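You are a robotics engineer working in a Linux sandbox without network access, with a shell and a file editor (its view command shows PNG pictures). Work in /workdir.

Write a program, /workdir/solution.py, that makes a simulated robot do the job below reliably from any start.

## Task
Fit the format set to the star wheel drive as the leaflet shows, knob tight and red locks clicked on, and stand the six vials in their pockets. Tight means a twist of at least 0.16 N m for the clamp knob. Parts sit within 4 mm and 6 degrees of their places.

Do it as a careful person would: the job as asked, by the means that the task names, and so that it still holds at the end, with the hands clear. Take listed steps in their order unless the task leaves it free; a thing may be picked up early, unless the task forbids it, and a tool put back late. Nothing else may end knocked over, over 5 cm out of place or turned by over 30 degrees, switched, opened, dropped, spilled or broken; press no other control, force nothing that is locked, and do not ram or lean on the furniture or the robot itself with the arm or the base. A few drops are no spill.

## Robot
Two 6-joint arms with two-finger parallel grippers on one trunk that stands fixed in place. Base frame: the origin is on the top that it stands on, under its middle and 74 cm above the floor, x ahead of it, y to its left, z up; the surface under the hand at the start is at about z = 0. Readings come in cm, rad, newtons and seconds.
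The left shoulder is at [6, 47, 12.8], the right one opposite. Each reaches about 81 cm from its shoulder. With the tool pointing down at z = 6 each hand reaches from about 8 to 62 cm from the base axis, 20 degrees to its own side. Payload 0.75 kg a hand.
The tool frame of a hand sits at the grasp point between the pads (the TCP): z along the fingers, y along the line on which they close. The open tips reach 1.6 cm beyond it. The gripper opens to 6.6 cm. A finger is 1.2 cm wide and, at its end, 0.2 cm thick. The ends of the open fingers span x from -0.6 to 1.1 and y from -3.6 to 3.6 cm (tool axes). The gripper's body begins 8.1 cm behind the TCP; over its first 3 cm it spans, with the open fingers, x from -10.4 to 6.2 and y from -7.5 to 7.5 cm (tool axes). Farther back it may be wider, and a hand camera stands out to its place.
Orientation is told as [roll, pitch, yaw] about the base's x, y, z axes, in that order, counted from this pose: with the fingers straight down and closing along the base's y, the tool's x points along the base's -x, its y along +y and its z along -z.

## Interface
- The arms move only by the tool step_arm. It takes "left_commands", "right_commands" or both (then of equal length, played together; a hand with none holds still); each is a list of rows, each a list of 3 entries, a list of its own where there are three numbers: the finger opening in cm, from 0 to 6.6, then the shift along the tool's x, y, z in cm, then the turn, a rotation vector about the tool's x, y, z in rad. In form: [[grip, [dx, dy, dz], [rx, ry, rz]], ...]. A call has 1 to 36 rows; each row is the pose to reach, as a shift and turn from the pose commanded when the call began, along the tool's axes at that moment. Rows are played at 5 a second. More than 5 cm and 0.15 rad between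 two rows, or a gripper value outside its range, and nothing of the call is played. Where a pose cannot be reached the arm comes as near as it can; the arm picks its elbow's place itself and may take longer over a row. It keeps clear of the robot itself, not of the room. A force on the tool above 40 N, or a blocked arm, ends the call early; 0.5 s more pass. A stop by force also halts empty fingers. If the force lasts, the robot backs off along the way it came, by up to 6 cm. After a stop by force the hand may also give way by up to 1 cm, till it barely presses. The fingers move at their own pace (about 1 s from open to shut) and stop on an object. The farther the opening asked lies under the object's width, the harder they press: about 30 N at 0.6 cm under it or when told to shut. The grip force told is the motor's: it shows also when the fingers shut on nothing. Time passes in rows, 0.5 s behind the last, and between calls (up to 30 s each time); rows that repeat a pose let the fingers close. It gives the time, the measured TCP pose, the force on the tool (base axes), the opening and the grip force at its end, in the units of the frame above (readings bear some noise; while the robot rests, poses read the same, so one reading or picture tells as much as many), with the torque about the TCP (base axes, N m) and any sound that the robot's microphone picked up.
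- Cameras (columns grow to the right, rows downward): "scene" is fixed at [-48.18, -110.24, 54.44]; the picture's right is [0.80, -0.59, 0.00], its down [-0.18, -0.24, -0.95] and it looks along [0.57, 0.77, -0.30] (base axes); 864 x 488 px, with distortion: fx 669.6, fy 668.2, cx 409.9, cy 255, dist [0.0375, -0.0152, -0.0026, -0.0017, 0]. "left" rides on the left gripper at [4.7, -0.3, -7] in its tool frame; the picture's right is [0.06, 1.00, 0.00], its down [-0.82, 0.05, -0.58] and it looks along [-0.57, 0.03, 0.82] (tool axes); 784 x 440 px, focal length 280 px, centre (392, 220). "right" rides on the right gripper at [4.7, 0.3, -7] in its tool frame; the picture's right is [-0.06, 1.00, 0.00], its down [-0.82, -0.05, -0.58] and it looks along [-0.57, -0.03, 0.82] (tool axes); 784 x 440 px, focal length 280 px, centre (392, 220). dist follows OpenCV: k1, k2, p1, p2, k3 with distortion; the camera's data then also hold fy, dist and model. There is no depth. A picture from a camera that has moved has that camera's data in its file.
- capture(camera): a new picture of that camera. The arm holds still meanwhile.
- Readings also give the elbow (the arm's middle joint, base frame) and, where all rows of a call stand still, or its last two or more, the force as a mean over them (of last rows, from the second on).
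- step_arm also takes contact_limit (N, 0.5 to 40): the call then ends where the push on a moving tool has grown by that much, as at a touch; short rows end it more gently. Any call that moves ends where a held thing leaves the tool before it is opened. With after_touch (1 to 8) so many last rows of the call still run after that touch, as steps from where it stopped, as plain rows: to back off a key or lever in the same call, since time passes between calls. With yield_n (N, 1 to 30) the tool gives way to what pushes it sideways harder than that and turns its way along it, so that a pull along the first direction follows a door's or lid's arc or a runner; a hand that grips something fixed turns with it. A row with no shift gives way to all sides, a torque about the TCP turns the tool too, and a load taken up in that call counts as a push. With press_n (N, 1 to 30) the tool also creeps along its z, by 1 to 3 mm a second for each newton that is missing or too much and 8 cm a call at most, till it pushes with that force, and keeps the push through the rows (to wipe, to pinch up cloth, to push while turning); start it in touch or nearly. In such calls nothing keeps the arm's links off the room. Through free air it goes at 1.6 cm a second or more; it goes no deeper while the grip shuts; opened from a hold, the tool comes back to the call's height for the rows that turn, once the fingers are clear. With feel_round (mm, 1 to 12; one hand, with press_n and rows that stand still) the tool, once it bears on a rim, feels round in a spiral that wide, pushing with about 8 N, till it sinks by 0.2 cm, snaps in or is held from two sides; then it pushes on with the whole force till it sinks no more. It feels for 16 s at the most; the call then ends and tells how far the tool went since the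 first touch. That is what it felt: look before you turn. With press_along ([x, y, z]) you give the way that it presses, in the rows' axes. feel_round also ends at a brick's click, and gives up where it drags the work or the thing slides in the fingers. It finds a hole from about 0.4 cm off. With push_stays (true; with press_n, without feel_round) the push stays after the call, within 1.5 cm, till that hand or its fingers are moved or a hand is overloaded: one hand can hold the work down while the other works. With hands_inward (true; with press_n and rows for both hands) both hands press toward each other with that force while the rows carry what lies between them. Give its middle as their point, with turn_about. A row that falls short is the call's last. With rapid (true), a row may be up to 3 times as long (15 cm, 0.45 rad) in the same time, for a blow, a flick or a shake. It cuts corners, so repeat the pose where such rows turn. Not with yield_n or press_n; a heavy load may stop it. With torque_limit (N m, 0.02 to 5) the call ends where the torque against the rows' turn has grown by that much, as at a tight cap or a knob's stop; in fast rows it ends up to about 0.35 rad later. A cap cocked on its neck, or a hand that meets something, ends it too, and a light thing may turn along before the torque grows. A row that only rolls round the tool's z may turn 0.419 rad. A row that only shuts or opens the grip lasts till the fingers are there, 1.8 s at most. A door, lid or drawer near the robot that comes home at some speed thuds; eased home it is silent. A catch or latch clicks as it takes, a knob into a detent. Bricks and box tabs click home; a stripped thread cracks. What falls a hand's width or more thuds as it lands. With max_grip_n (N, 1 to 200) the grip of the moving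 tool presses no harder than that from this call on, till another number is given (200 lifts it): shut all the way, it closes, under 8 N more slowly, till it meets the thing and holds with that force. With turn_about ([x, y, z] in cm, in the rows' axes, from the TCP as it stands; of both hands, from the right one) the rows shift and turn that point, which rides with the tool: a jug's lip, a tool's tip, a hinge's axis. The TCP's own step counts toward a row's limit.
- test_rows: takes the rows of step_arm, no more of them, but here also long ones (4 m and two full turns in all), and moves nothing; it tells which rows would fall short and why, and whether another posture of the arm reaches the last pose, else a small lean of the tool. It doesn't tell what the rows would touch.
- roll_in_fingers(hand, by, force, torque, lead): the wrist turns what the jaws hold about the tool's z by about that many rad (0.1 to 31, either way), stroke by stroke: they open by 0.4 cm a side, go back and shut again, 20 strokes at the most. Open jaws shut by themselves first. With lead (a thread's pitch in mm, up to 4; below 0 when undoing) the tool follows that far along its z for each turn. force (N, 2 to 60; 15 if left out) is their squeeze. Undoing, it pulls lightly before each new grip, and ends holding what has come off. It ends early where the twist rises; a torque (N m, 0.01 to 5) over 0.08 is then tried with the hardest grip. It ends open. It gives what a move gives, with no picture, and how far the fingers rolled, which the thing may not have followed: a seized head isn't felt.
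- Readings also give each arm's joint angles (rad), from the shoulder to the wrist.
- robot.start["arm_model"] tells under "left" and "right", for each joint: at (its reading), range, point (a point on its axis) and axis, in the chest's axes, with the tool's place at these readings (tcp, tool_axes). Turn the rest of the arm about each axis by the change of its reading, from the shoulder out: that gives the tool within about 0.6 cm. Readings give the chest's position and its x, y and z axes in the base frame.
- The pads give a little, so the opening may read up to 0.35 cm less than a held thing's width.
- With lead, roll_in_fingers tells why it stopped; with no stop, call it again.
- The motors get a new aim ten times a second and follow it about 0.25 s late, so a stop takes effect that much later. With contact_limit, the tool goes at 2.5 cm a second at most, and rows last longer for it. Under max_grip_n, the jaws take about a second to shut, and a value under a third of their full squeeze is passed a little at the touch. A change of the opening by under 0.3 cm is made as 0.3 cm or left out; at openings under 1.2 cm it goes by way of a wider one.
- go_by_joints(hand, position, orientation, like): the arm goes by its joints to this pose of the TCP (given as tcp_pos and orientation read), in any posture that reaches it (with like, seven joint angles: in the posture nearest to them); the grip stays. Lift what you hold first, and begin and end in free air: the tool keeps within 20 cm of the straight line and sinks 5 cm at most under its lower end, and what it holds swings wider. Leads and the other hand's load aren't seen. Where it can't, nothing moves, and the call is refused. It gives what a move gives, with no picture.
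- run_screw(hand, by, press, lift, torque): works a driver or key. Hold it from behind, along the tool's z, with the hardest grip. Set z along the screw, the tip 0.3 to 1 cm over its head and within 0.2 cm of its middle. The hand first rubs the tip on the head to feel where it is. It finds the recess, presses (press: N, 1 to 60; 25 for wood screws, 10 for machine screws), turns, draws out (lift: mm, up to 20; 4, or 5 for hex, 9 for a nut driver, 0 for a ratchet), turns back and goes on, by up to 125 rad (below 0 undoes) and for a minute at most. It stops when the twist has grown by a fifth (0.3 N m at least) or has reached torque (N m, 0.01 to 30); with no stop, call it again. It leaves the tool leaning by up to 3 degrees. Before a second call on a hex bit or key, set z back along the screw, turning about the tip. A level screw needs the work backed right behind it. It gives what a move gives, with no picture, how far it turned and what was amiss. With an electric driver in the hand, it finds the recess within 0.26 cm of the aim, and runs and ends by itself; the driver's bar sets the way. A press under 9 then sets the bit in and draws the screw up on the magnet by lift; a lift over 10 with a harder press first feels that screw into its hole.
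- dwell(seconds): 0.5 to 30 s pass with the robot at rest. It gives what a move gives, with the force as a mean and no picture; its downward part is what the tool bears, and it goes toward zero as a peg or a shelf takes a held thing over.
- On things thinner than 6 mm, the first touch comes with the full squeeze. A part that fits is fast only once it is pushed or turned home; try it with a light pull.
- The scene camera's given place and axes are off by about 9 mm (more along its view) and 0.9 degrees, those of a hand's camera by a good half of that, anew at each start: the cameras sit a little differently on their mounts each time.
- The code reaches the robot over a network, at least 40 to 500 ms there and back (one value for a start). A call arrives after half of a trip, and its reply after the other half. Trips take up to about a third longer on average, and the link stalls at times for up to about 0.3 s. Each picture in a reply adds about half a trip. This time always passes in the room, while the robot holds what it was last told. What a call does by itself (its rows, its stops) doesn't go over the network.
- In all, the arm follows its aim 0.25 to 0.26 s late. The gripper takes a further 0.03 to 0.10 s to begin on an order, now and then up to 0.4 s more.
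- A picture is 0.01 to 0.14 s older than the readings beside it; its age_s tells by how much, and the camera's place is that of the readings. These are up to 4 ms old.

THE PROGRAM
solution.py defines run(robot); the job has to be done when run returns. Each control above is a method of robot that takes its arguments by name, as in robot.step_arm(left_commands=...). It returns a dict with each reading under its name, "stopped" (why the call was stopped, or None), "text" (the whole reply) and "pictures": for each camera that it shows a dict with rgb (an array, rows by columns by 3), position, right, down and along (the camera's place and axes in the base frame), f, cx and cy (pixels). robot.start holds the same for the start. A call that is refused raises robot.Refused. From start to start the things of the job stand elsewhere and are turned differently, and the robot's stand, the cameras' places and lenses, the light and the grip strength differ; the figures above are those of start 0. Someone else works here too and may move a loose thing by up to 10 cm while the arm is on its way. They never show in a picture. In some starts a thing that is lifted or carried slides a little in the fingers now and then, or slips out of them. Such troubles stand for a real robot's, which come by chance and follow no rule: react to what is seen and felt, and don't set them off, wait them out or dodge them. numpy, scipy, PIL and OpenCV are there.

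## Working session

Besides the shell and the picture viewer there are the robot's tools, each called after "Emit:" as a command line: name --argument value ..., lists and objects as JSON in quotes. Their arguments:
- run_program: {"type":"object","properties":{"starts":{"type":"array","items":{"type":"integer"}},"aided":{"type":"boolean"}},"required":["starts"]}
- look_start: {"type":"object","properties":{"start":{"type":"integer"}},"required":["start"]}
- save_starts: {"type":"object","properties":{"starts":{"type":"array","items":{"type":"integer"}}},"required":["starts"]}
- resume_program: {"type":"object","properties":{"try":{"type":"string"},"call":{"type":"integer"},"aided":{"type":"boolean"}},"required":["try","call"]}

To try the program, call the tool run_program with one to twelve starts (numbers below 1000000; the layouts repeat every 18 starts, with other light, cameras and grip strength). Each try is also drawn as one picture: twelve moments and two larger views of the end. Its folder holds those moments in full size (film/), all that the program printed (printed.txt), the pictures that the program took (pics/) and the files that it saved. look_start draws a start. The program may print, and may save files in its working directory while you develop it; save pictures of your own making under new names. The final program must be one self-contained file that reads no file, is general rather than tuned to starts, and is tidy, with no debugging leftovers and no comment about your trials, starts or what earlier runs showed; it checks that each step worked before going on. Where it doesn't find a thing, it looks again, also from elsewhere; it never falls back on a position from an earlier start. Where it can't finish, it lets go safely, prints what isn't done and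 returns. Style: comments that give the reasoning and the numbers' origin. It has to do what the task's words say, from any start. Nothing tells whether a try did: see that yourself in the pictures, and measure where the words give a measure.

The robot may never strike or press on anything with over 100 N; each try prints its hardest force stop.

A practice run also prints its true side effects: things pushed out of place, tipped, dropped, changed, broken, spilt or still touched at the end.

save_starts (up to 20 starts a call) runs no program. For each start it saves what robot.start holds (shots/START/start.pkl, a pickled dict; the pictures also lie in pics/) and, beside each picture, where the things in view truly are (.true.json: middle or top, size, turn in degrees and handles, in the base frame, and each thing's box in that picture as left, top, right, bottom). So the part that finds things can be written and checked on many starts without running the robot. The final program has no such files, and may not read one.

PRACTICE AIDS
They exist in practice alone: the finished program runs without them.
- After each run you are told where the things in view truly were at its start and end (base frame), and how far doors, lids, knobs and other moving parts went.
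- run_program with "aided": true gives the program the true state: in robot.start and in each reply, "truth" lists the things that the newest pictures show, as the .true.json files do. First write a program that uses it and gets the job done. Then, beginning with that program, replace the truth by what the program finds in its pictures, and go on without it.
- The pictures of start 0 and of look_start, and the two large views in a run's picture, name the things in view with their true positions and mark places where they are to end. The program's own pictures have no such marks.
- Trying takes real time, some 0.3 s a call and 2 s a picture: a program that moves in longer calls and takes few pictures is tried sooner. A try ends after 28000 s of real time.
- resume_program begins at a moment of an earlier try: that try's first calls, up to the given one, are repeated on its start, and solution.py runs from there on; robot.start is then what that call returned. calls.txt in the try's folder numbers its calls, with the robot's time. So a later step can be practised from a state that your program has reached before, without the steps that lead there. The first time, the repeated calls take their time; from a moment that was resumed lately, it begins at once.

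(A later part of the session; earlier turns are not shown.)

```bash
cd /workdir; cat src/g_bench.py src/g_find.py src/j_cell.py
```

```text
# ---------------------------------------------------------------- what stands where

class Thing:
    """A part. While it is lost, X is where it was last known to be, or None."""

    def __init__(self, kind, X=None):
        self.kind, self.X = kind, X
        self.lost, self.sought, self.fitted = X is None, False, False

    @property
    def middle(self):
        return apply(self.X, UP * self.kind.height / 2)


class Seat:
    """Where a part goes on the drive. It is brought in above top, and meets the fit at mouth."""

    def __init__(self, kind, X, mouth, top=None):
        self.kind, self.X, self.mouth, self.top = kind, X, mouth, top or mouth
        self.thing = None


def seats_on(drive):
    """The seats in the leaflet's order."""
    seats = [Seat(kind, lifted(drive, z), SHAFT_TOP, STUD_TOP) for kind, z in ((RING, PLATE_TOP), (WHEEL, 2.0), (WHEEL, 4.2))]
    seats += [Seat(WASHER, lifted(drive, 6.4), STUD_TOP), Seat(KNOB, lifted(drive, KNOB_START), STUD_TOP)]
    seats += [Seat(GUIDE, drive @ pose([0, side * GUIDE_CIRCLE, 2.8], rz(side * pi / 2)), POST_TOP) for side in (1, -1)]
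    seats += [Seat(LOCK, drive @ pose([*post, 4.2]), POST_TOP) for post in POSTS]
    pockets = polar(POCKET_CIRCLE, np.radians([45, 90, 135, -45, -90, -135]))
    return seats + [Seat(VIAL, drive @ pose([*pocket, PLATE_TOP]), 5.0) for pocket in pockets]


class Body:
    """Something in the way: prisms at a pose, and the room to be left around them."""

    def __init__(self, prisms, X, room=0.0):
        self.prisms, self.X, self.room, self.back = prisms, X, room, inv(X)
        corners = np.vstack([np.c_[p.a, np.full(len(p.a), z)] for p in prisms for z in (p.z0, p.z1)])
        self.low, self.high = corners.min(0), corners.max(0)

    def clearance(self, points, needs):
        """The least gap to points that need so much room each; gaps over 3 cm don't matter."""
        local = apply(self.back, points)
        reach = (needs + self.room + 3)[:, None]
        near = ((local > self.low - reach) & (local < self.high + reach)).all(1)
        if not near.any():
            return 3.0
        return min((prism.distance(local[near]) - needs[near]).min() for prism in self.prisms) - self.room


class Bench:
    """The table with all that is known to stand on it."""

    def __init__(self, arms, calibration):
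        self.calibration = calibration
        self.things = [Thing(kind) for kind in KINDS for _ in range(kind.count)]
        self.leaflet = self.board = None
        # The robot itself: a mast that leans back from a round foot, and each arm's plate and waist. Around the
        # mast the room is a cm more than the robot keeps clear of its own accord.
        self.robot = [Body([Cylinder(4.7, 0, 5), Cylinder(5.2, 5, 16)], pose(), 0.6),
                      Body([Cylinder(2.2, 0, 60)], pose([0, 0, 10], ry(-0.42)), 3.0)]
        self.robot += [Body([Cylinder(10.5, 0, 1.2), Cylinder(7.5, 0, 9), Cylinder(6.5, 9, 22)],
                            pose(arm.shoulder * [1, 1, 0]), 0.6) for arm in arms]

    @property
    def drive(self):
        return self.calibration.drive

    @property
    def leaflet_body(self):
        return Body(LEAFLET_BULK, self.leaflet @ pose(R=rx(pi / 2)), 0.3)

    def loose(self, kind=None):
        return [t for t in self.things if not t.fitted and kind in (None, t.kind)]

    def known(self, without=None):
        return [t for t in self.things if t.X is not None and t is not without]

    def on_table(self, points, border=0.0):
        """The table is 80 by 120 cm, and the drive stands 37 cm from its far edge."""
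        x, y, _ = np.moveaxis(apply(inv(self.drive), points), -1, 0)
        return (x > border - 43) & (x < 37 - border) & (abs(y) < 60 - border)

    def has_place_for(self, thing):
        """No part lies on the table's rim or in the leaflet, though their edges and drawings may look like one."""
        skin = apply(thing.X, thing.kind.skin)
        return self.on_table(thing.middle, 2) and self.leaflet_body.clearance(skin, np.zeros(len(skin))) > -0.8

    def behind_drive(self, point):
        """Once the drive is built up, the hand hardly fits between it and the leaflet."""
        x, y, _ = apply(inv(self.drive), point)
        return 0 < x < 22 and abs(y) < 13

    def in_the_way(self, thing):
        on_plate = PLATE[0].beside(apply(inv(self.drive) @ thing.X, thing.kind.skin)).min() < -0.5
        return on_plate or self.behind_drive(thing.middle)

    def fixtures(self):
        """Walls stand just beyond the table's far and left edges."""
        bodies = [Body(PLATE[:-4], self.drive),
                  Body([Prism(rectangle(20, 100), 0, 90)], self.drive @ pose([57, 0, 0])),
                  Body([Prism(rectangle(100, 20), 0, 90)], self.drive @ pose([0, 84, 0]))]
        if self.board is not None:
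            bodies.append(Body(BOARD.solid, self.board))
        return bodies + [self.leaflet_body] + self.robot

    def bodies(self, without=None):
        return self.fixtures() + [Body(t.kind.solid, t.X) for t in self.known(without)]

    def relief(self, kind):
        """The heights of the flat tops on which a part of this kind may lie, and a function that looks them up."""
        flat = [(PLATE[:1], self.drive)] + [(BOARD.solid[:1], self.board)] * (self.board is not None)
        flat += [(t.kind.solid, t.X) for t in self.known() if t.kind in (WHEEL, GUIDE) and t.kind is not kind and not t.lost]
        tops = [(round(X[2, 3] + prism.z1, 1), prism, X) for model, X in flat for prism in model]
        heights = np.zeros((600, 600))     # 4 cells a cm, around the drive

        def cells(points):
            return np.clip((points[:, :2] - self.drive[:2, 3]) * 4 + 300, 0, 599).astype(np.int32)

        for z, prism, X in sorted(tops, key=lambda top: top[0]):
            cv2.fillPoly(heights, [cells(apply(X, np.c_[prism.loops[0], 0 * prism.loops[0][:, 0]]))], z)
        return {0, *(z for z, _, _ in tops)}, lambda points: heights[tuple(cells(points).T[::-1])]

    def in_sight(self, points, eye):
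        """Which points lie over the table, not behind the leaflet or the robot, and where the camera sees
        them at 5 pixels a cm or more and from over 22 degrees up; flatter than that, any edge looks like a disc."""
        far = norm(points - eye, axis=1)
        good = self.on_table(points) & (far < 52) & (eye[2] - points[:, 2] > 0.38 * far)
        for body in [self.leaflet_body] + self.robot:
            for prism in body.prisms:
                good[good] = ~prism.hides(apply(body.back, points[good]), apply(body.back, eye))
        return good

    def screens(self, without=None):
        """What may hide a part's edges."""
        return [(PLATE[:-4], self.drive)] + [(t.kind.solid, t.X) for t in self.known(without) if not t.lost]


def clearances(bodies, T, points):
    """The gaps between points (tool axes, with the room that each needs) and the table and each body."""
    placed = apply(T, points[:, :3])
    return np.array([(placed[:, 2] - points[:, 3]).min()] + [body.clearance(placed, points[:, 3]) for body in bodies])


# ---------------------------------------------------------------- finding parts

# Scores of a sighting. Stray edges seldom pass the first; a part that has little contrast may only pass the second.
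SURE, LIKELY = 0.57, 0.48


def rest_turns(kind):
    """The orientations in which a part may lie, at steps fine enough for a fit to take over."""
    step = min(0.2, 0.5 / kind.radius)
    spins = np.arange(0, min(kind.period, pi / 4) if kind is WHEEL else kind.period, step) if kind.period else [0]
    for lean in (0, *kind.leans):
        if lean in (0, pi):
            yield from (rz(spin) @ ry(lean) for spin in spins)
        else:
            # The last turn puts a valley between two lobes downward, where the part is the knob.
            n = 12 if lean < 1 else 36
            yield from (rz(k * 2 * pi / n) @ ry(lean) @ rz(pi / 6) for k in range(n))


def spun_like(X, other):
    """X, turned about its axis as the other pose is."""
    return X @ pose(R=rz(heading((inv(X) @ other)[:3, 0])))


def turned_like(kind, X, other):
    """X, turned about its axis as near to the other pose as the part's symmetry allows."""
    angle = heading((inv(X) @ other)[:3, 0])
    return X @ pose(R=rz(angle - wrap(angle, kind.period) if kind.period else angle))


def seeds(view, bench, kind):
    """For each way to lie: all poses, 3 pixels apart, that put the marks on the right colour and rest on something."""
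    mask = view.coloured(kind.colour)
    # Every part has edges, so bare stretches of the table are left out.
    near_edges = cv2.dilate((view.edge_maps(3).max(0) > 0.5).astype(np.uint8), np.ones((61, 61), np.uint8)) > 0
    rows, columns = np.nonzero((mask & near_edges)[::3, ::3])
    pixels = np.c_[columns, rows] * 3
    pixels = pixels[bench.in_sight(view.on_plane(pixels, kind.marks[0, 2]), view.eye)]
    levels, height_at = bench.relief(kind)
    for R in rest_turns(kind):
        marks, foot, middle = kind.marks @ R.T, kind.lowest(pose(R=R)), R @ UP * kind.height / 2
        propped = 0.1 < np.arccos(R[2, 2]) < 1
        for level in {0} if propped else levels:
            places = view.on_plane(pixels, level - foot[2] + marks[0, 2]) - marks[0]
            if propped:
                places = places[(height_at(places + foot) == 0) & (height_at(places + middle + 1.3 * (middle - foot)) > 0)]
            else:
                places = places[height_at(places + middle) == level]
            misses = np.zeros(len(places))
            for mark in marks[1:]:
                index, seen = view.indices(view.project(places + mark))
                misses += np.where(seen, ~mask[index], 0.3)
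                places, misses = places[misses < 0.2 * len(marks) + 0.5], misses[misses < 0.2 * len(marks) + 0.5]
            if len(places):
                poses = np.tile(pose(R=R), (len(places), 1, 1))
                poses[:, :3, 3] = places
                yield poses


def fit_resting(view, kind, X, screens=(), slack=1.0):
    """Fits a part that rests on something: a level one stays level and at its height, to within the camera's errors."""
    sigma = [slack, slack, 0.1, 0.005, 0.005, 0.2] if abs(X[2, 2]) > 0.999 else [slack, slack, 0.15, 0.08, 0.08, 0.2]
    fit = Fit([view], kind.model, X, sigma, screens, spreads=(5, 3, 2, 1.5, 1))
    if kind in (WHEEL, GUIDE) and fit.quality < 0.7:
        # One side may have come to lie on something. These parts are large enough for one picture to tell that.
        leaning = Fit([view], kind.model, X, [slack] * 3 + [0.15, 0.15, 0.2], screens, spreads=(8, 6, 4, 3, 3, 2, 1.5, 1))
        if leaning.quality > fit.quality + 0.15 and -0.4 < kind.lowest(leaning.X)[2] < SHAFT_TOP:
            fit = leaning
    if kind is WHEEL:
        # The pockets look the same after an eighth of a turn, so the square hole has to tell.
        fit.X = best_places(view, kind.model[1:], [fit.X, fit.X @ pose(R=rz(pi / 4))], 1, 1)[0]
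    # The knob's inner edges are black on black, so it goes mainly by its outline.
    fit.score = (fit.quality + 2 * outline_quality(view, kind.model, fit.X, screens)) / 3 if kind is KNOB else fit.quality
    # Parts mostly stand upright, and that counts: the other poses have more freedom to match stray edges.
    fit.score -= 0.08 * (X[2, 2] < 0.999)
    return fit


def scan(view, bench, kind):
    """The parts of a kind that a picture may show, as fits with the best first."""
    guesses = []
    for poses in seeds(view, bench, kind):
        # The edges that show from straight above show from every side.
        edges = visible_edges(kind.model, poses[0], poses[0][:3, 3] + [0.01, 0, 99])
        scores = edge_scores(view, edges[::len(edges) // 60 + 1], poses, 3)
        while scores.max() > 0.45:
            X = poses[scores.argmax()]
            guesses.append((scores.max(), X))
            scores[norm(poses[:, :2, 3] - X[:2, 3], axis=1) < 1.5] = 0

    def together(X, Y):
        """Whether two poses put the first mark on about the same spot of the picture."""
        a, b = (apply(Z, kind.marks[0]) - view.eye for Z in (X, Y))
        return norm(np.cross(a, b)) / norm(b) < 1.5

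    fits, tried = [], []
    for _, X in sorted(guesses, key=lambda guess: -guess[0]):
        if len(tried) < 8 + 4 * kind.count and sum(together(X, Y) and abs(Y[2, 2] - X[2, 2]) < 0.05 for Y in tried) < 2:
            tried.append(X)
            fits.append(fit_resting(view, kind, X))
    found = []
    for fit in sorted(fits, key=lambda fit: -fit.score):
        if fit.score > 0.45 and fit.count > 30 and not any(together(fit.X, other.X) for other in found):
            found.append(fit)
    return found


def is_edge_on(view, thing):
    """Seen from under 17 degrees, a ring or a washer looks like any two straight edges."""
    to_eye = view.eye - thing.middle
    return thing.kind in (RING, WASHER) and abs(to_eye @ thing.X[:3, 2]) < 0.3 * norm(to_eye)


def witnesses(views, bench, thing, reach):
    """The views from within reach that should show most of a part, nearest first."""
    skin = apply(thing.X, thing.kind.skin)
    return sorted((view for view in views if norm(view.eye - thing.middle) < reach
                   and view.shows(view.project(skin)).mean() > 0.45 and bench.in_sight(thing.middle[None], view.eye)[0]),
                  key=lambda view: norm(view.eye - thing.middle))


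def overlap(a, b):
    """Whether two parts would take up the same room."""
    def cuts_into(p, q):
        points = np.vstack([apply(p.X, p.kind.skin), p.middle])
        return Body(q.kind.solid, q.X).clearance(points, np.zeros(len(points))) < -0.35

    return cuts_into(a, b) or cuts_into(b, a) or norm(a.middle - b.middle) < 0.7


def surfaced(kind, X, height_at):
    """X, lifted out of what it lies on: a camera's error may put it some mm in, where no finger could go.

    The outer 30 % of the part are left out, as it may touch a side with them.
    """
    inner = apply(X, kind.skin * [0.7, 0.7, 1])
    depths = height_at(inner) - inner[:, 2]
    return lifted(X, max(depths[depths < 0.7].max(initial=0), -kind.lowest(X)[2]))


def update(bench, views, kind, least=SURE):
    """Brings the loose parts of a kind up to date with new pictures: confirmed, moved, found or lost."""
    things = bench.loose(kind)
    others = [t for t in bench.known() if t not in things and not t.lost]
    screens = [(PLATE[:-4], bench.drive)] + [(t.kind.solid, t.X) for t in others]
    guesses = [(fit.X, view) for view in views for fit in scan(view, bench, kind)]
    guesses += [(t.X, view) for t in things if t.X is not None for view in witnesses(views, bench, t, 52)[:1]]
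    sightings, (_, height_at) = [], bench.relief(kind)
    for X, view in guesses:
        first = fit_resting(view, kind, X, screens)
        new = Thing(kind, surfaced(kind, first.X, height_at))
        if first.count <= 30 or is_edge_on(view, new) or not bench.has_place_for(new):
            continue
        # What is really there shows in other pictures too; in one out of three, something may hide it.
        more = witnesses([v for v in views if v is not view and not is_edge_on(v, new)], bench, new, 52)[:3]
        fits = [fit_resting(v, kind, first.X, screens, 0.2) for v in more]
        backing = np.mean(sorted(fit.score for fit in fits if fit.count > 30)[-2:] or [first.score - 0.1])
        # It takes less to confirm a part where one was expected than to find one elsewhere.
        expected = any(t.X is not None and norm(t.middle - new.middle) < 1 for t in things)
        sightings.append(((first.score + backing) / 2 + 0.13 * expected, new))
    seen = []
    for score, new in sorted(sightings, key=lambda sighting: -sighting[0]):
        if score > least and len(seen) < len(things) and not any(overlap(new, t) for t in others + seen):
            seen.append(new)

    def distance(thing, new):
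        return 12 if thing.X is None else min(norm(thing.middle - new.middle), 12 if thing.lost else np.inf)

    # Each sighting goes to the nearest part; nobody moves a part by more than 10 cm, but a lost one may be anywhere.
    while seen:
        thing, new = min(itertools.product(things, seen), key=lambda pair: distance(*pair))
        if distance(thing, new) > 12:
            break
        thing.X, thing.lost = new.X if thing.X is None else turned_like(kind, new.X, thing.X), False
        things.remove(thing)
        seen.remove(new)
    for thing in things:
        thing.lost = thing.lost or bool(witnesses(views, bench, thing, 25))


# ---------------------------------------------------------------- looking around

# Looks at the drive for calibration: distance, turn from the arm's own bearing, tilt, and row in the picture.
# They differ widely in posture, so that each joint's error shows.
DRIVE_LOOKS = [(36, -0.4, 0.1, 100), (30, 0, 0.3, 90), (24, 0.6, 0.25, 120), (24, -1.0, 0, 90),
               (22, -0.5, 0.45, 110), (22, 0.1, 0.15, 70), (28, 0.9, 0, 130), (26, -1.3, 0.35, 100)]


class Cell:
    """The two arms at the table: getting about, and finding out where everything is."""

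    def __init__(self, robot):
        self.arms = [Arm(robot, 'left'), Arm(robot, 'right')]
        self.calibration = Calibration(self.arms)
        self.bench = Bench(self.arms, self.calibration)
        self.out = None                # the arm that is away from its rest; only one is at a time
        self.lookout = None

    # -- getting about

    @staticmethod
    def rest_pose(arm):
        return pose(arm.shoulder + [26, 0, 13], tool_turn(0))

    def travel(self, arm, goal, rise=0.0, opening=None):
        """Takes an arm to goal on a clear way, after the other one has gone to its rest."""
        if self.out not in (None, arm):
            self.travel(self.out, self.rest_pose(self.out))
        self.out = arm
        if opening:
            arm.grip = opening
        bodies = self.bench.bodies(without=arm.load)
        if arm.load:
            # A part may slide down in the fingers on its way, so it passes 2 cm higher over the knob's place.
            bodies.append(Body([Cylinder(KNOB.radius, 0, KNOB_HOME + KNOB.height + 2)], self.bench.drive))
        path = way_to(arm, bodies, goal, rise)
        if path is None:
            # Every place can be reached from the rest pose, though not always from every other.
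            arm.follow(way_to(arm, bodies, self.rest_pose(arm), rise) or [])
            path = way_to(arm, bodies, goal)
        if path is None:
            raise Trouble(f'the {arm.name} arm has no clear way')
        arm.follow(path)

    # -- finding the drive

    def look_at_drive(self, arm, distance, turn, tilt, row):
        """A picture of the drive, or, until it is found, of the table's middle between the arms."""
        found = self.calibration.place is not None
        middle = self.bench.drive[:3, 3] + UP * 2 if found else np.array([34, 0, 1.2])
        bearing = heading(middle - arm.shoulder)
        # Where the arm is too short, the hand stays farther back and looks more ahead.
        for k in range(30):
            T = viewpoint(arm, middle, distance, bearing - arm.side * turn * 0.9 ** k, tilt + 0.05 * k, row + 6 * k)
            if arm.reaches(T):
                break
        arm.follow(arm.swing(arm.q, arm.joints_for(T)))
        view = arm.look()
        self.calibration.add_fingers(view)
        arm.place(view)
        # The grids span what the errors still allow: a few degrees at the wrist are 6 cm on the table.
        sightings = sum(s[0] is arm for s in self.calibration.sightings)
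        reach, pitch, turns = (12, 0.7, 6) if not found else (6, 0.6, 3) if sightings < 2 else (1.2, 0.3, 1)
        centre = self.bench.drive if found else pose(middle * [1, 1, 0])
        steps = np.arange(-reach, reach + 0.01, pitch)
        poses = [nudge(centre, [x, y, 0, 0, 0, 0.05 * k]) for x in steps for y in steps for k in range(-turns, turns + 1)]
        fit = max((Fit([view], PLATE, X, [1.5] * 3 + [0.05] * 3, spreads=(6, 4, 3, 3, 2, 1.5, 1))
                   for X in best_places(view, PLATE, poses, 4, 12 if sightings < 2 else 4)), key=lambda f: f.quality)
        if fit.quality > 0.6:
            self.calibration.add_drive(view, fit)
        return view

    def calibrate(self):
        """Finds the drive and the arms' errors. All these poses are well above everything on the table."""
        views = []
        for arm in self.arms:
            arm.follow(arm.swing(arm.q, arm.joints_for(self.rest_pose(arm))))
        for arm in self.arms:
            for k, look in enumerate(DRIVE_LOOKS * 2):
                sightings = sum(s[0] is arm for s in self.calibration.sightings)
                if k >= len(DRIVE_LOOKS) and sightings >= 6:
                    break
                views.append(self.look_at_drive(arm, *look))
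            else:
                raise Trouble('the drive is not to be seen')
            if arm is self.arms[0]:
                arm.follow(arm.swing(arm.q, arm.joints_for(self.rest_pose(arm))))
        self.out = self.arms[1]
        return [view.arm.place(view) for view in views]

    # -- finding the parts

    def look_at(self, wanted, most, earlier=()):
        """Pictures of the wanted spots, from above."""
        views = []
        for arm, T in self.lookout.plan(wanted, most, earlier):
            self.travel(arm, T, opening=OPEN)
            views.append(arm.look())
        return views

    def survey(self):
        """Finds the drive, the leaflet, the board and the parts."""
        bench, views = self.bench, self.calibrate()
        # The leaflet stands behind the drive.
        bench.leaflet = max((Fit(views, LEAFLET, bench.drive @ pose([x, 0, 0]), [2, 2, 0.05, 0.002, 0.002, 0.05],
                                 spreads=(8, 6, 4, 3, 2, 1.5, 1)) for x in (15, 17, 19, 21)), key=lambda fit: fit.quality).X
        self.lookout = Lookout(bench, [views[0], views[-1]])
        seen = [self.lookout.covered(view, view.camera) for view in views]
        for arm in self.arms:
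            # Most of what a camera sees of the table is bare.
            arm.grey = np.median(np.vstack([view.sample(view.project(self.lookout.spots[covered])[None])[0]
                                            for view, covered in zip(views, seen) if view.arm is arm and covered.any()]), 0)
        views += self.look_at(~np.any(seen, 0), 12)
        boards = [fit for view in views for fit in scan(view, bench, BOARD)]
        if boards:
            bench.board = max(boards, key=lambda fit: fit.quality ** 3 * fit.count).X
        for kind in KINDS:
            update(bench, views, kind)

    def search(self, kind):
        """Looks for the lost parts of a kind: near where they were, then farther and farther off."""
        views, spots = [], self.lookout.spots
        for radius, most in ((5, 1), (13, 2), (13, 2), (30, 5), (200, 14)):
            lost = [t for t in self.bench.loose(kind) if t.lost]
            if lost:
                near = [norm(spots - t.X[:3, 3], axis=1) < radius + t.X[2, 3] for t in lost if t.X is not None]
                if near or radius > 100:
                    new = self.look_at(np.any(near, 0) if radius < 100 else np.ones(len(spots), bool), most, views)
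                    update(self.bench, new, kind)
                    views += new
        # A part must be somewhere: if it has been sought in vain before, the likeliest sighting gets a close look.
        if any(t.lost and t.sought for t in self.bench.loose(kind)):
            update(self.bench, views, kind, LIKELY)
        for thing in self.bench.loose(kind):
            thing.sought = thing.lost
```

```bash
cd /workdir; cat src/d_vision.py; cat dev/p1.py dev/final.sh dev/build.sh dev/x_job.py dev/lib.py dev/mkres.py
```

```text
# ---------------------------------------------------------------- pictures

class View:
    """A hand camera's picture with the camera's corrected pose."""

    def __init__(self, picture, camera):
        self.rgb = np.ascontiguousarray(picture['rgb'])
        self.f, self.centre = picture['f'], np.array([picture['cx'], picture['cy']])
        self.camera = camera
        self.blocked = np.zeros(self.rgb.shape[:2], bool)

    @property
    def eye(self):
        return self.camera[:3, 3]

    @property
    @functools.lru_cache(4)
    def smooth(self):
        return cv2.GaussianBlur(self.rgb.astype(np.float32), (0, 0), 0.6)

    def block_fingers(self, tool, opening):
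        """Marks the pixels that the hand's own fingers cover: they fill the lower corners."""
        mask = np.zeros(self.blocked.shape, np.uint8)
        for side in (-1, 1):
            corners = self.project(apply(tool, (FINGER_OUTLINE + [0, opening / 2, 0]) * [1, side, 1]))
            knuckle, tip_outer, tip_near, tip_far, root = corners
            down = tip_far + (root - tip_far) * 8
            outline = [knuckle + [side * 2000, -20], knuckle + [0, -12], knuckle, tip_outer, tip_near, tip_far,
                       down, down + [side * 2000, 0]]
            cv2.fillPoly(mask, [np.round(outline).astype(np.int32)], 1)
        self.blocked = cv2.dilate(mask, np.ones((7, 7), np.uint8)) > 0

    def project(self, points):
        q = (np.asarray(points, float) - self.eye) @ self.camera[:3, :3]
        return q[..., :2] / np.maximum(q[..., 2:], 0.01) * self.f + self.centre

    def rays(self, pixels):
        xy = (np.asarray(pixels, float) - self.centre) / self.f
        return np.concatenate([xy, np.ones(xy.shape[:-1] + (1,))], -1) @ self.camera[:3, :3].T

    def on_plane(self, pixels, z):
        d = self.rays(pixels)
        return self.eye + d * (z - self.eye[2]) / np.minimum(d[..., 2:], -1e-3)

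    def shows(self, pixels):
        """Which pixels lie in the picture and off the fingers."""
        u, v = np.moveaxis(np.round(np.clip(pixels, -9, 9999)).astype(int), -1, 0)
        rows, columns = self.blocked.shape
        inside = (u > 2) & (u < columns - 3) & (v > 2) & (v < rows - 3)
        return inside & ~self.blocked[np.clip(v, 0, rows - 1), np.clip(u, 0, columns - 1)]

    def trace(self, X, edges):
        """Where the edges of a model at X lie in the picture, and their normals there."""
        points = apply(X, edges[..., :3])
        pixels = self.project(points)
        along = self.project(points + 0.01 * edges[..., 3:] @ X[:3, :3].T) - pixels
        along /= norm(along, axis=-1)[..., None] + 1e-12
        return pixels, along[..., ::-1] * [-1, 1]

    def sample(self, pixels):
        pixels = pixels.astype(np.float32)
        return cv2.remap(self.smooth, pixels[..., 0], pixels[..., 1], cv2.INTER_LINEAR,
                         borderMode=cv2.BORDER_REPLICATE)

    def find_edges(self, pixels, normals, spread):
        """How far along each normal the likeliest colour step lies, and its weight from 0 to 1."""
        s = np.arange(-2 * spread - 2.5, 2 * spread + 2.6, 0.5)
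        line = pixels[:, None] + s[:, None] * normals[:, None]
        side = (normals[:, ::-1] * [-1, 1])[:, None]
        left, middle, right = (self.sample(line + k * side) for k in (-1, 0, 1))
        mean = (left + middle + right) / 3
        step = norm(mean[:, 4:] - mean[:, :-4], axis=2) / 2
        # A step that runs along the normal instead of across it belongs to another edge.
        step = np.maximum(step - 0.5 * norm(right - left, axis=2)[:, 2:-2] / 2, 0)
        a, b, c, s = step[:, :-2], step[:, 1:-1], step[:, 2:], s[3:-3]
        score = np.where((b >= a) & (b > c), b / (b + 8) * np.exp(-0.5 * (s / spread) ** 2), 0)
        i, j = np.arange(len(pixels)), score.argmax(1)
        a, b, c = a[i, j], b[i, j], c[i, j]
        shift = s[j] + 0.5 * np.clip(0.5 * (a - c) / (a - 2 * b + c - 1e-9), -1, 1)
        # The cameras' grain makes steps of up to about 3 grey levels a pixel.
        return shift, np.where(score[i, j] > 0, b ** 2 / (b ** 2 + 16), 0)

    def coloured(self, ranges):
        """Which pixels have a colour in these ranges (see Kind), or lie next to one that has."""
        r, g, b = np.moveaxis((self.smooth + 1) / self.arm.grey, 2, 0)
        # The surroundings are the median over a third of the picture's height, with the fingers made grey.
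        coarse = np.where(self.blocked, self.arm.grey[1], self.smooth[..., 1])[::8, ::8].astype(np.uint8)
        around = cv2.resize(cv2.medianBlur(coarse, 19), g.shape[::-1]) + 1.0
        values = np.dstack([(r + g + b) / 3, r / g, b / g, self.smooth[..., 1] / around])[..., :len(ranges)]
        mask = ((values > ranges[:, 0]) & (values < ranges[:, 1])).all(2) & ~self.blocked
        return cv2.dilate(mask.astype(np.uint8), np.ones((3, 3), np.uint8)) > 0

    def indices(self, pixels):
        """Rows and columns for these pixels, and which of them show; the others get row and column 0."""
        seen = self.shows(pixels)
        u, v = np.moveaxis(np.round(pixels * seen[..., None]).astype(int), -1, 0)
        return (v, u), seen

    @functools.lru_cache(2)
    def edge_maps(self, slack):
        """For 8 normal directions: the strength of the best such edge within slack pixels, from 0 to 1."""
        image = cv2.GaussianBlur(self.smooth, (0, 0), 0.8)
        gx, gy = cv2.Sobel(image, -1, 1, 0) / 8, cv2.Sobel(image, -1, 0, 1) / 8
        kernel = cv2.getStructuringElement(cv2.MORPH_ELLIPSE, (2 * slack + 1,) * 2)
        maps = []
        for a in np.arange(8) * pi / 8:
            across = norm(gx * np.float32(cos(a)) + gy * np.float32(sin(a)), axis=2)
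            along = norm(gy * np.float32(cos(a)) - gx * np.float32(sin(a)), axis=2)
            step = np.maximum(across - 2 * along, 0) * ~self.blocked
            maps.append(cv2.dilate((step ** 2 / (step ** 2 + 16)).astype(np.float32), kernel))
        return np.array(maps)


class Fit:
    """A model's pose X fitted to the edges in some views.

    sigma is how far the guess may be off (3 shifts, 3 turns, along axes). quality is the share of the
    model's edge points that found an edge within a pixel, and info the pictures' own certainty.
    """

    def __init__(self, views, model, guess, sigma, screens=(), spreads=(4, 3, 2, 1.5, 1), start=None, axes=np.eye(3)):
        self.X = guess if start is None else start
        axes = np.kron(np.eye(2), axes)
        prior = axes @ np.diag(1 / np.asarray(sigma, float) ** 2) @ axes.T
        self.quality, self.count, self.info = 0.0, 0, np.zeros((6, 6))
        for k, spread in enumerate(spreads):
            if k in (0, len(spreads) - 2):
                edges = [visible_edges(model, self.X, view.eye, screens) for view in views]
            parts = [self._measure(view, e, spread) for view, e in zip(views, edges)]
            J, shift, weight = (np.concatenate(column) for column in zip(*parts))
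            if len(shift) < 10:
                self.quality = 0.0
                return
            step = np.zeros(6)
            for _ in range(5):
                miss = shift - J @ step
                # Neighbouring points err together, so each counts as if it were 1 px off.
                w = weight / (1 + (miss / (0.6 * spread)) ** 2)
                self.info = J.T @ (J * w[:, None])
                step = np.linalg.solve(self.info + prior, J.T @ (w * shift) + prior @ gap(guess, self.X))
            self.X = nudge(self.X, step)
            self.count = len(shift)
            self.quality = float(np.mean(weight * np.exp(-0.5 * ((shift - J @ step) / 0.7) ** 2)))

    def _measure(self, view, edges, spread):
        pixels, normals = view.trace(self.X, edges)
        k = view.shows(pixels)
        if not k.any():
            return np.zeros((0, 6)), np.zeros(0), np.zeros(0)
        pixels, normals, arms = pixels[k], normals[k], edges[k, :3] @ self.X[:3, :3].T
        depth = (arms + self.X[:3, 3] - view.eye) @ view.camera[:3, 2]
        pull = np.c_[normals * view.f, -(normals * (pixels - view.centre)).sum(1)] / depth[:, None]
        pull = pull @ view.camera[:3, :3].T
        return (np.c_[pull, np.cross(arms, pull)], *view.find_edges(pixels, normals, spread))


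def outline_quality(view, model, X, screens):
    """Like a fit's quality, but only of those edges behind which the model doesn't go on."""
    edges, eye = visible_edges(model, X, view.eye, screens), apply(inv(X), view.eye)
    for prism in model:
        edges = edges[~prism.hides(edges[:, :3], 2 * edges[:, :3] - eye)]
    pixels, normals = view.trace(X, edges)
    k = view.shows(pixels)
    if not k.any():
        return 0.0
    shift, weight = view.find_edges(pixels[k], normals[k], 1)
    return float(np.mean(weight * np.exp(-0.5 * (shift / 0.7) ** 2)))


def edge_scores(view, edges, poses, slack):
    """For each of many poses: the share of a model's edge points that meet an edge in the picture."""
    maps, scores = view.edge_maps(slack), []
    for batch in np.array_split(poses, len(poses) // 500 + 1):
        turned = batch[:, :3, :3].transpose(0, 2, 1)
        world = np.concatenate([edges[:, :3] @ turned + batch[:, None, :3, 3], edges[:, 3:] @ turned], 2)
        pixels, normals = view.trace(np.eye(4), world)
        index, seen = view.indices(pixels)
        way = np.round(np.arctan2(normals[..., 1], normals[..., 0]) / (pi / 8)).astype(int) % 8
        # A hidden point counts a little, about as much as one that meets an edge by chance.
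        scores.append(np.where(seen, maps[(way, *index)], 0.3).mean(1))
    return np.concatenate(scores)


def best_places(view, model, poses, slack, keep):
    """Those of many poses at which the model meets most edges. The poses must show it from about the same side."""
    poses = np.array(poses)
    scores = edge_scores(view, visible_edges(model, poses[len(poses) // 2], view.eye), poses, slack)
    return poses[np.argsort(-scores)[:keep]]


from lib import *
import sys,re
seen=set()
for d in sorted(glob.glob('/workdir/runs/02[2458]_*'),reverse=True):
    run,st=re.search(r'(\d+)_start(\d+)',d).groups()
    if int(st)%18 in seen or int(st)%2!=int(sys.argv[1]): continue
    try: L=load(int(run),st); L['snap'][6]
    except Exception: continue
    seen.add(int(st)%18); out=[]
    for k in (5,6):
        job=restore(L,k); t0=time.time()
        for step in range(4):
            try: m,last=job.next_move(job.seats[k],0)
            except Trouble as e: out.append(str(e)); break
            out.append('%s%s off%.0f c%.0f d%.0f'%(m.thing.kind.name[:2],m.arm.name[0],norm(m.grasp[:2,3])*(m.thing.kind is GUIDE),m.cost,norm(m.goal[:2,3]-m.thing.X[:2,3])))
            m.thing.X=m.goal
            if last: break
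        out.append('%.0fs |'%(time.time()-t0))
    print(int(st)%18,st,' '.join(out),flush=True)
#!/bin/bash
# the final build: no tracing
cd /workdir; cat src/[a-y]_*.py > solution.py; python3 -m py_compile solution.py && md5sum solution.py
#!/bin/bash
# usage: build.sh experiment.py  -> solution.py with logging
cd /workdir; cat src/[a-y]_*.py ${1:+dev/$1} dev/z_log.py > solution.py; python3 -m py_compile solution.py


# ---- tracing
MM = np.array([10, 10, 10, 57.3, 57.3, 57.3])
def traced(cls, name):
    def deco(f):
        old = getattr(cls, name) if cls else globals()[name]
        def new(*a, **k): return f(old, *a, **k)
        setattr(cls, name, new) if cls else globals().__setitem__(name, new)
    return deco
def now(): return next(c[2]['time_s'] for c in LOG['calls'][::-1] if 'time_s' in c[2])
def V(a): return '[' + ' '.join('%.1f' % x for x in a) + ']'
def snap(job):
    LOG.setdefault('snap', []).append(dict(call=ROBOT.n, things=[(t.kind.name, t.X, t.lost, t.fitted) for t in job.bench.things], seats=[(s.X, job.bench.things.index(s.thing) if s.thing else None) for s in job.seats],
        board=job.bench.board, leaflet=job.bench.leaflet, place=job.calibration.place, arms=[(a.errors, a.grey, a.lag, a.grip, a.biases[-9:]) for a in job.arms], out=job.out.name))
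@traced(Job, 'survey')
def _(old, job):
    old(job); LOG['cal'] = (job.calibration.place, [a.errors for a in job.arms]); globals()['JOB'] = job
    print('survey t%.0f cpu%.0f' % (now(), time.process_time()), V(job.calibration.place * [1, 1, 57.3]), 'missing', [t.kind.name for t in job.bench.things if t.lost])
@traced(Job, 'fill')
def _(old, job, seat):
    snap(job); print('== %s call %d t%.0f' % (seat.kind.name, ROBOT.n, now())); return old(job, seat)
@traced(Job, 'search')
def _(old, job, kind):
    n = ROBOT.caps; before = {t: t.X for t in job.bench.loose(kind) if t.lost}; old(job, kind)
    print(' search', kind.name, ROBOT.caps - n, 'pics', ['LOST' if t.lost else (V(t.middle), 'lean %.0f' % (57.3 * lean_of(t.X)), 'was', X is not None and V(X[:3, 3])) for t, X in before.items()])
@traced(Job, 'take')
def _(old, job, m, *a):
    X = m.thing.X; n = ROBOT.n
    try: old(job, m, *a)
    finally: print(' take c%d p%d %s %s tilt %.0f cost %.0f at %s to %s seen %s' % (n, ROBOT.caps, m.thing.kind.name[:5], m.arm.name[0], np.arccos(-m.grasp[2, 2]) * 57.3, m.cost, V(X[:3, 3]), V(m.goal[:3, 3]), V(gap(m.thing.X, X) * MM)), 'down', V(gap(m.arm.tool, m.thing.X @ m.grasp)[:3] * 10), 'open', m.arm.opening)
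@traced(Job, 'check_hold')
def _(old, job, arm):
    H = arm.hold; n = len(LOG['fits'])
    try: return old(job, arm)
    finally: print('  hold p%d q%s' % (ROBOT.caps, ' '.join('%.2f' % f['q'] for f in LOG['fits'][n:n + 1] + sorted(LOG['fits'][n + 1:], key=lambda f: -f['q'])[:1])), V(gap(arm.hold, H) * MM), 'open', arm.opening, 'z %.2f' % arm.held[2, 3])
@traced(Job, 'aim')
def _(old, job, view, seat, goal):
    r = old(job, view, seat, goal); f = LOG['fits'][-1]; print('  aim q%.2f n%d' % (f['q'], f['n']), V((gap(r, goal) * MM)[[0, 1, 5]])); return r
TRACE = []
@traced(Job, 'descend')
def _(old, job, arm, seat, goal):
    TRACE.clear(); TRACE.append(goal); h = V(gap(arm.held, goal) * MM)
    try: return old(job, arm, seat, goal)
    finally: print('  descend from', h, ' '.join(TRACE[1:]), 'end', V(gap(arm.held, goal) * MM)); TRACE.clear()
for name in ('sink', 'rub'):
    @traced(Arm, name)
    def _(old, arm, *a, name=name):
        r = old(arm, *a)
        if TRACE: TRACE.append('%s%.2f' % (name[0].upper() if name == 'rub' else '', arm.held[2, 3]) + (V(gap(arm.held, TRACE[0])[:2] * 10) if len(TRACE) == 1 or name == 'rub' else ''))
        return r
@traced(Job, 'click')
def _(old, job, arm, *a):
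    n = ROBOT.n; r = old(job, arm, *a); print('  click', r, ROBOT.n - n, 'pushes', repr(arm.heard), 'z %.2f' % arm.held[2, 3]); return r
ROLLS = []
@traced(Arm, 'roll')
def _(old, arm, angle, *a, **k):
    r = old(arm, angle, *a, **k); ROLLS.append(('|' if angle < 0 else '%.2f%s@%.1f' % (arm.twist, 'S' * bool(r['stopped']), arm.q[5]))); return r
@traced(Job, 'screw')
def _(old, job, move, X):
    arm = move.arm; ROLLS.clear(); r = old(move, X); print('  screw', r, ' '.join(ROLLS), repr(arm.heard)); return r
@traced(Job, 'true_up')
def _(old, job, arm, goal):
    a = gap(arm.held, goal); n = ROBOT.n; old(arm, goal); print('  true', V(a[:3] * 10), ROBOT.n - n, V(gap(arm.held, goal)[:3] * 10))
@traced(Job, 'seen_at')
def _(old, job, view, thing, *a):
    n = len(LOG['fits']); r = old(job, view, thing, *a); f = max(LOG['fits'][n:], key=lambda f: f['q'] * (f['n'] > 20))
    print('  %s p%d %s q%.2f n%d' % ('near' if a else 'seen', ROBOT.caps, 'MISSING' * (r is None), f['q'], f['n']), V(gap(f['X'], thing.X) * MM))
    return r
@traced(Job, 'finish')
def _(old, job):
    old(job); print('end t%.0f cpu%.0f' % (now(), time.process_time()), 'heard', [(i, c[2]['heard']) for i, c in enumerate(LOG['calls']) if c[2].get('heard')])
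import glob,pickle,time,json
exec(''.join(open(f).read() for f in sorted(glob.glob('/workdir/src/[a-y]_*.py'))))
from plot import *
np.set_printoptions(precision=3,suppress=True,linewidth=170)
def campose(p):
    R=np.array([p['right'],p['down'],p['along']]).T; u,s,vt=np.linalg.svd(R); return pose(p['position'],u@vt)
def overlay(v,items,z=2,crop=None,size=None):
    im=cv2.resize(v.rgb[:,:,::-1],None,fx=z,fy=z,interpolation=cv2.INTER_CUBIC)
    for k,(model,X) in enumerate(items):
        E=visible_edges(model,X,v.eye); uv=v.project(apply(X,E[:,:3]))
        for p in uv[v.shows(uv)]: cv2.circle(im,tuple(np.round((p+.5)*z-.5).astype(int).tolist()),1,[(0,255,255),(255,0,255),(0,255,0)][k%3],-1)
    if crop is not None:
        c=v.project(crop)*z; w,h=size; im=cv2.getRectSubPix(im,(w,h),(float(c[0]),float(c[1])))
    return im
def load(run,start="*"):
    d=glob.glob(f'/workdir/runs/{run:03d}_start{start}')[0]; L=pickle.load(open(d+'/log.pkl','rb')); L['dir']=d
    L['files']=[f for f in sorted(glob.glob(d+'/pics/*.png'),key=lambda f:int(f.split('/')[-1].split('_')[0])) if '/000_' not in f]; return L
def getview(L,i,camera=None):
    m=L['views'][i]; rgb=cv2.imread(L['files'][m['pic']])[:,:,::-1]
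    p=L['calls'][m['call']-1][2]['pictures'][m['hand']]; v=View(dict(rgb=rgb,f=p['f'],cx=p['cx'],cy=p['cy']),m['camera']); v.block_fingers(m['tool'],m['opening']); v.tool=m['tool']; v.meta=m
    if camera is not None: v.camera=camera
    return v

class Fake:
    def __init__(s,start): s.start=start

def restore(L,k):
    """a Job as at snapshot k"""
    job=Job(Fake(L['start'])); S=L['snap'][k]; job.calibration.place=S['place']; b=job.bench; b.board,b.leaflet=S['board'],S['leaflet']
    for t,(n,X,lost,fitted) in zip(b.things,S['things']): t.X,t.lost,t.fitted=X,lost,fitted
    job.seats=seats_on(b.drive)
    for s,(X,i) in zip(job.seats,S['seats']): s.X=X; s.thing=None if i is None else b.things[i]
    for a,(e,g,lag,grip,bi) in zip(job.arms,S['arms']): a.errors,a.grey,a.lag,a.grip,a.biases=e,g,lag,grip,list(bi)
    job.out=job.arms[S['out']=='right']; at(job,L,S['call']); return job
def at(job,L,call):
    r=next(c[2] for c in L['calls'][call-1::-1] if 'time_s' in c[2])
    for a in job.arms: a.read(r)
# usage: mkres.py run start  -> prints RESUME = {...} for probes that begin in the middle of a try
import sys,base64
from lib import *
L=load(int(sys.argv[1]),sys.argv[2]); S=L['start']
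d=dict(arm_model=S['arm_model'],cal=L['cal'],snap=L.get('snap'))
print('import pickle,base64\nRESUME=pickle.loads(base64.b64decode(%r))'%base64.b64encode(pickle.dumps(d)).decode())
```

```bash
cd /workdir; ls runs/028_start113 runs/028_start113/film | head -40; cat dev/z_log.py; grep -n "guide" runs/028_start113/out.txt | head -20
```

```text
runs/028_start113:
calls.txt
film
film.png
log.pkl
out.txt
pics
printed.txt
solution.py

runs/028_start113/film:
00_0s.png
01_43s.png
02_86s.png
03_121s.png
04_203s.png
05_289s.png
06_412s.png
07_570s.png
08_803s.png
09_948s.png
10_1117s.png
11_1269s.png


# ---- development logging
import pickle, time, traceback
LOG = dict(calls=[], fits=[], views=[], notes=[])
class Logged:
    def __init__(s, robot):
        s._r = robot; s.start = robot.start; s.Refused = robot.Refused; s.n = 0; s.caps = 0; s.truth = robot.start.get('truth')
        LOG['start'] = s.strip(robot.start)
    def strip(s, r):
        r = dict(r); r['pictures'] = {c: {k: v for k, v in p.items() if k != 'rgb'} for c, p in r.get('pictures', {}).items()}; return r
    def __getattr__(s, name):
        def call(**k):
            r = getattr(s._r, name)(**k); s.n += 1; s.caps += len(r.get('pictures', {}))
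            if r.get('truth') and r.get('pictures'): s.truth = r['truth']
            LOG['calls'].append((name, k, s.strip(r)))
            if r.get('stopped'): print('   [call', s.n, name, 'stopped:', r['stopped'], ']')
            return r
        return call
_look = Arm.look
def look(self):
    v = _look(self); v.id = len(LOG['views'])
    LOG['views'].append(dict(hand=self.name, pic=self.robot.caps - 1, call=self.robot.n, camera=v.camera, tool=v.tool, q=v.q, opening=self.opening, truth=self.robot.truth)); return v
Arm.look = look
_fit = Fit.__init__
def fit_init(self, views, model, guess, sigma, *a, **k):
    _fit(self, views, model, guess, sigma, *a, **k)
    name = next((n for n, m in globals().items() if m is model or (isinstance(m, Kind) and m.model is model)), None)
    if name and all(hasattr(v, 'id') for v in views):
        LOG['fits'].append(dict(views=[v.id for v in views], cams=[v.camera for v in views], model=name, guess=guess, sigma=sigma, X=self.X, q=self.quality, n=self.count))
Fit.__init__ = fit_init
_run = run
def run(robot):
    import builtins; out = open('out.txt', 'w'); globals()['print'] = lambda *a, **k: builtins.print(*a, file=out, flush=True)
    np.set_printoptions(precision=1, suppress=True, linewidth=200, formatter={'float': lambda x: '%.1f' % x})
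    t = time.time(); r = Logged(robot); globals()['ROBOT'] = r
    try:
        _run(r)
    except Exception:
        print(traceback.format_exc()[-1500:])
    finally:
        pickle.dump(LOG, open('log.pkl', 'wb')); builtins.print('real', round(time.time() - t), 's; cpu', round(time.process_time()), 'calls', r.n, 'pics', r.caps)
47:== guide call 247 t516
49: take c247 p58 guide r tilt 10 cost 9 at [32.1 -24.9 0.1] to [28.4 5.3 2.8] seen [-1.1 0.4 -0.5 0.4 -0.1 -0.3] down [0.2 0.3 -0.1] open 2.59
55:== guide call 271 t558
57: take c271 p63 guide r tilt 10 cost 16 at [17.2 -47.8 0.1] to [9.5 -10.5 0.0] seen [0.6 -8.0 -0.6 -0.3 -0.2 5.0] down [-0.1 -0.2 -0.2] open 2.54
59:guide: the right arm was held up (stopped in row 28 (right hand): the force on the tool passed its limit at 42 N (the readings are from after the stop); the commanded pose is now the measured one)
61:guide: the right arm was held up (stopped in row 29 (right hand): the held thing left the tool; the commanded pose is now the measured one)
62: search guide 24 pics [('[27.8 6.8 2.2]', 'lean 0', 'was', '[16.9 -49.2 0.1]')]
63:guide: no hand can get at it
64: search guide 10 pics [('[28.0 6.3 2.2]', 'lean 0', 'was', '[27.8 6.8 1.5]')]
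65:guide: no hand can get at it
66: search guide 3 pics [('[28.5 6.2 2.2]', 'lean 0', 'was', '[28.0 6.3 1.5]')]
68: take c379 p102 guide r tilt 10 cost 38 at [28.5 6.2 1.5] to [29.0 -25.5 0.0] seen [0.0 0.0 0.0 0.0 0.0 0.0] down [1.4 -2.0 16.8] open 3.78
69:guide: it is no longer under the hand
70: search guide 3 pics [('[28.7 5.8 2.2]', 'lean 0', 'was', '[28.5 6.2 1.5]')]
72: take c397 p107 guide r tilt 10 cost 34 at [28.7 5.8 1.5] to [29.0 -25.5 0.0] seen [0.0 0.0 0.0 0.0 0.0 0.0] down [-0.3 -0.6 19.7] open 3.78
73:guide: it is no longer under the hand
74: search guide 3 pics [('[28.9 5.9 2.2]', 'lean 0', 'was', '[28.7 5.8 1.5]')]
76: take c415 p112 guide r tilt 10 cost 42 at [28.9 5.9 1.5] to [29.0 -25.5 0.0] seen [0.0 0.0 0.0 0.0 0.0 0.0] down [0.3 -0.5 19.7] open 3.78
77:guide: it is no longer under the hand
78: search guide 3 pics [('[29.0 5.9 2.2]', 'lean 0', 'was', '[28.9 5.9 1.5]')]
```

```bash
cd /workdir/dev; (python3 p1.py 0 > /tmp/p0.txt 2>&1 & python3 p1.py 1 > /tmp/p1.txt 2>&1; wait); cat /tmp/p0.txt /tmp/p1.txt | sort -n
```

```text
0 36 gur off0 c9 d30 0s | gur off0 c6 d19 0s |
1 37 gur off0 c9 d27 gul off0 c6 d18 5s | gur off0 c6 d23 0s |
2 56 gur off0 c11 d49 gul off0 c6 d20 4s | gur off0 c6 d11 0s |
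3 39 gur off4 c14 d48 gul off0 c6 d19 3s | gur off0 c9 d6 0s |
4 40 gur off0 c9 d38 gul off0 c6 d20 5s | gur off0 c10 d8 4s |
5 113 gur off0 c9 d30 0s | gur off8 c16 d38 gur off0 c7 d19 2s |
6 114 gur off0 c9 d35 gul off0 c6 d19 5s | gur off4 c12 d43 gur off0 c6 d25 3s |
7 61 gur off4 c14 d50 gul off0 c6 d14 3s | gur off0 c6 d12 0s |
8 116 gur off0 c12 d45 gul off0 c8 d22 4s | gur off0 c6 d12 0s |
9 117 gur off0 c11 d39 gul off0 c8 d25 5s | gur off0 c7 d36 0s |
10 46 gur off0 c10 d36 gul off0 c6 d26 10s | gur off0 c8 d27 0s |
11 11 gur off0 c11 d60 gul off0 c8 d25 8s | gur off0 c7 d22 0s |
12 120 gur off0 c9 d27 gul off0 c6 d19 7s | gur off0 c6 d22 0s |
13 121 gul off0 c10 d31 0s | gur off4 c11 d25 gur off0 c6 d19 2s |
14 140 gur off0 c10 d36 gul off0 c6 d20 6s | gur off0 c6 d19 0s |
15 123 gur off0 c10 d32 gul off0 c6 d21 5s | gur off0 c6 d23 0s |
16 70 gur off0 c8 d36 gul off0 c6 d20 6s | gur off0 c6 d32 0s |
17 71 gur off0 c8 d39 gul off0 c6 d23 7s | gur off0 c8 d33 0s |
```

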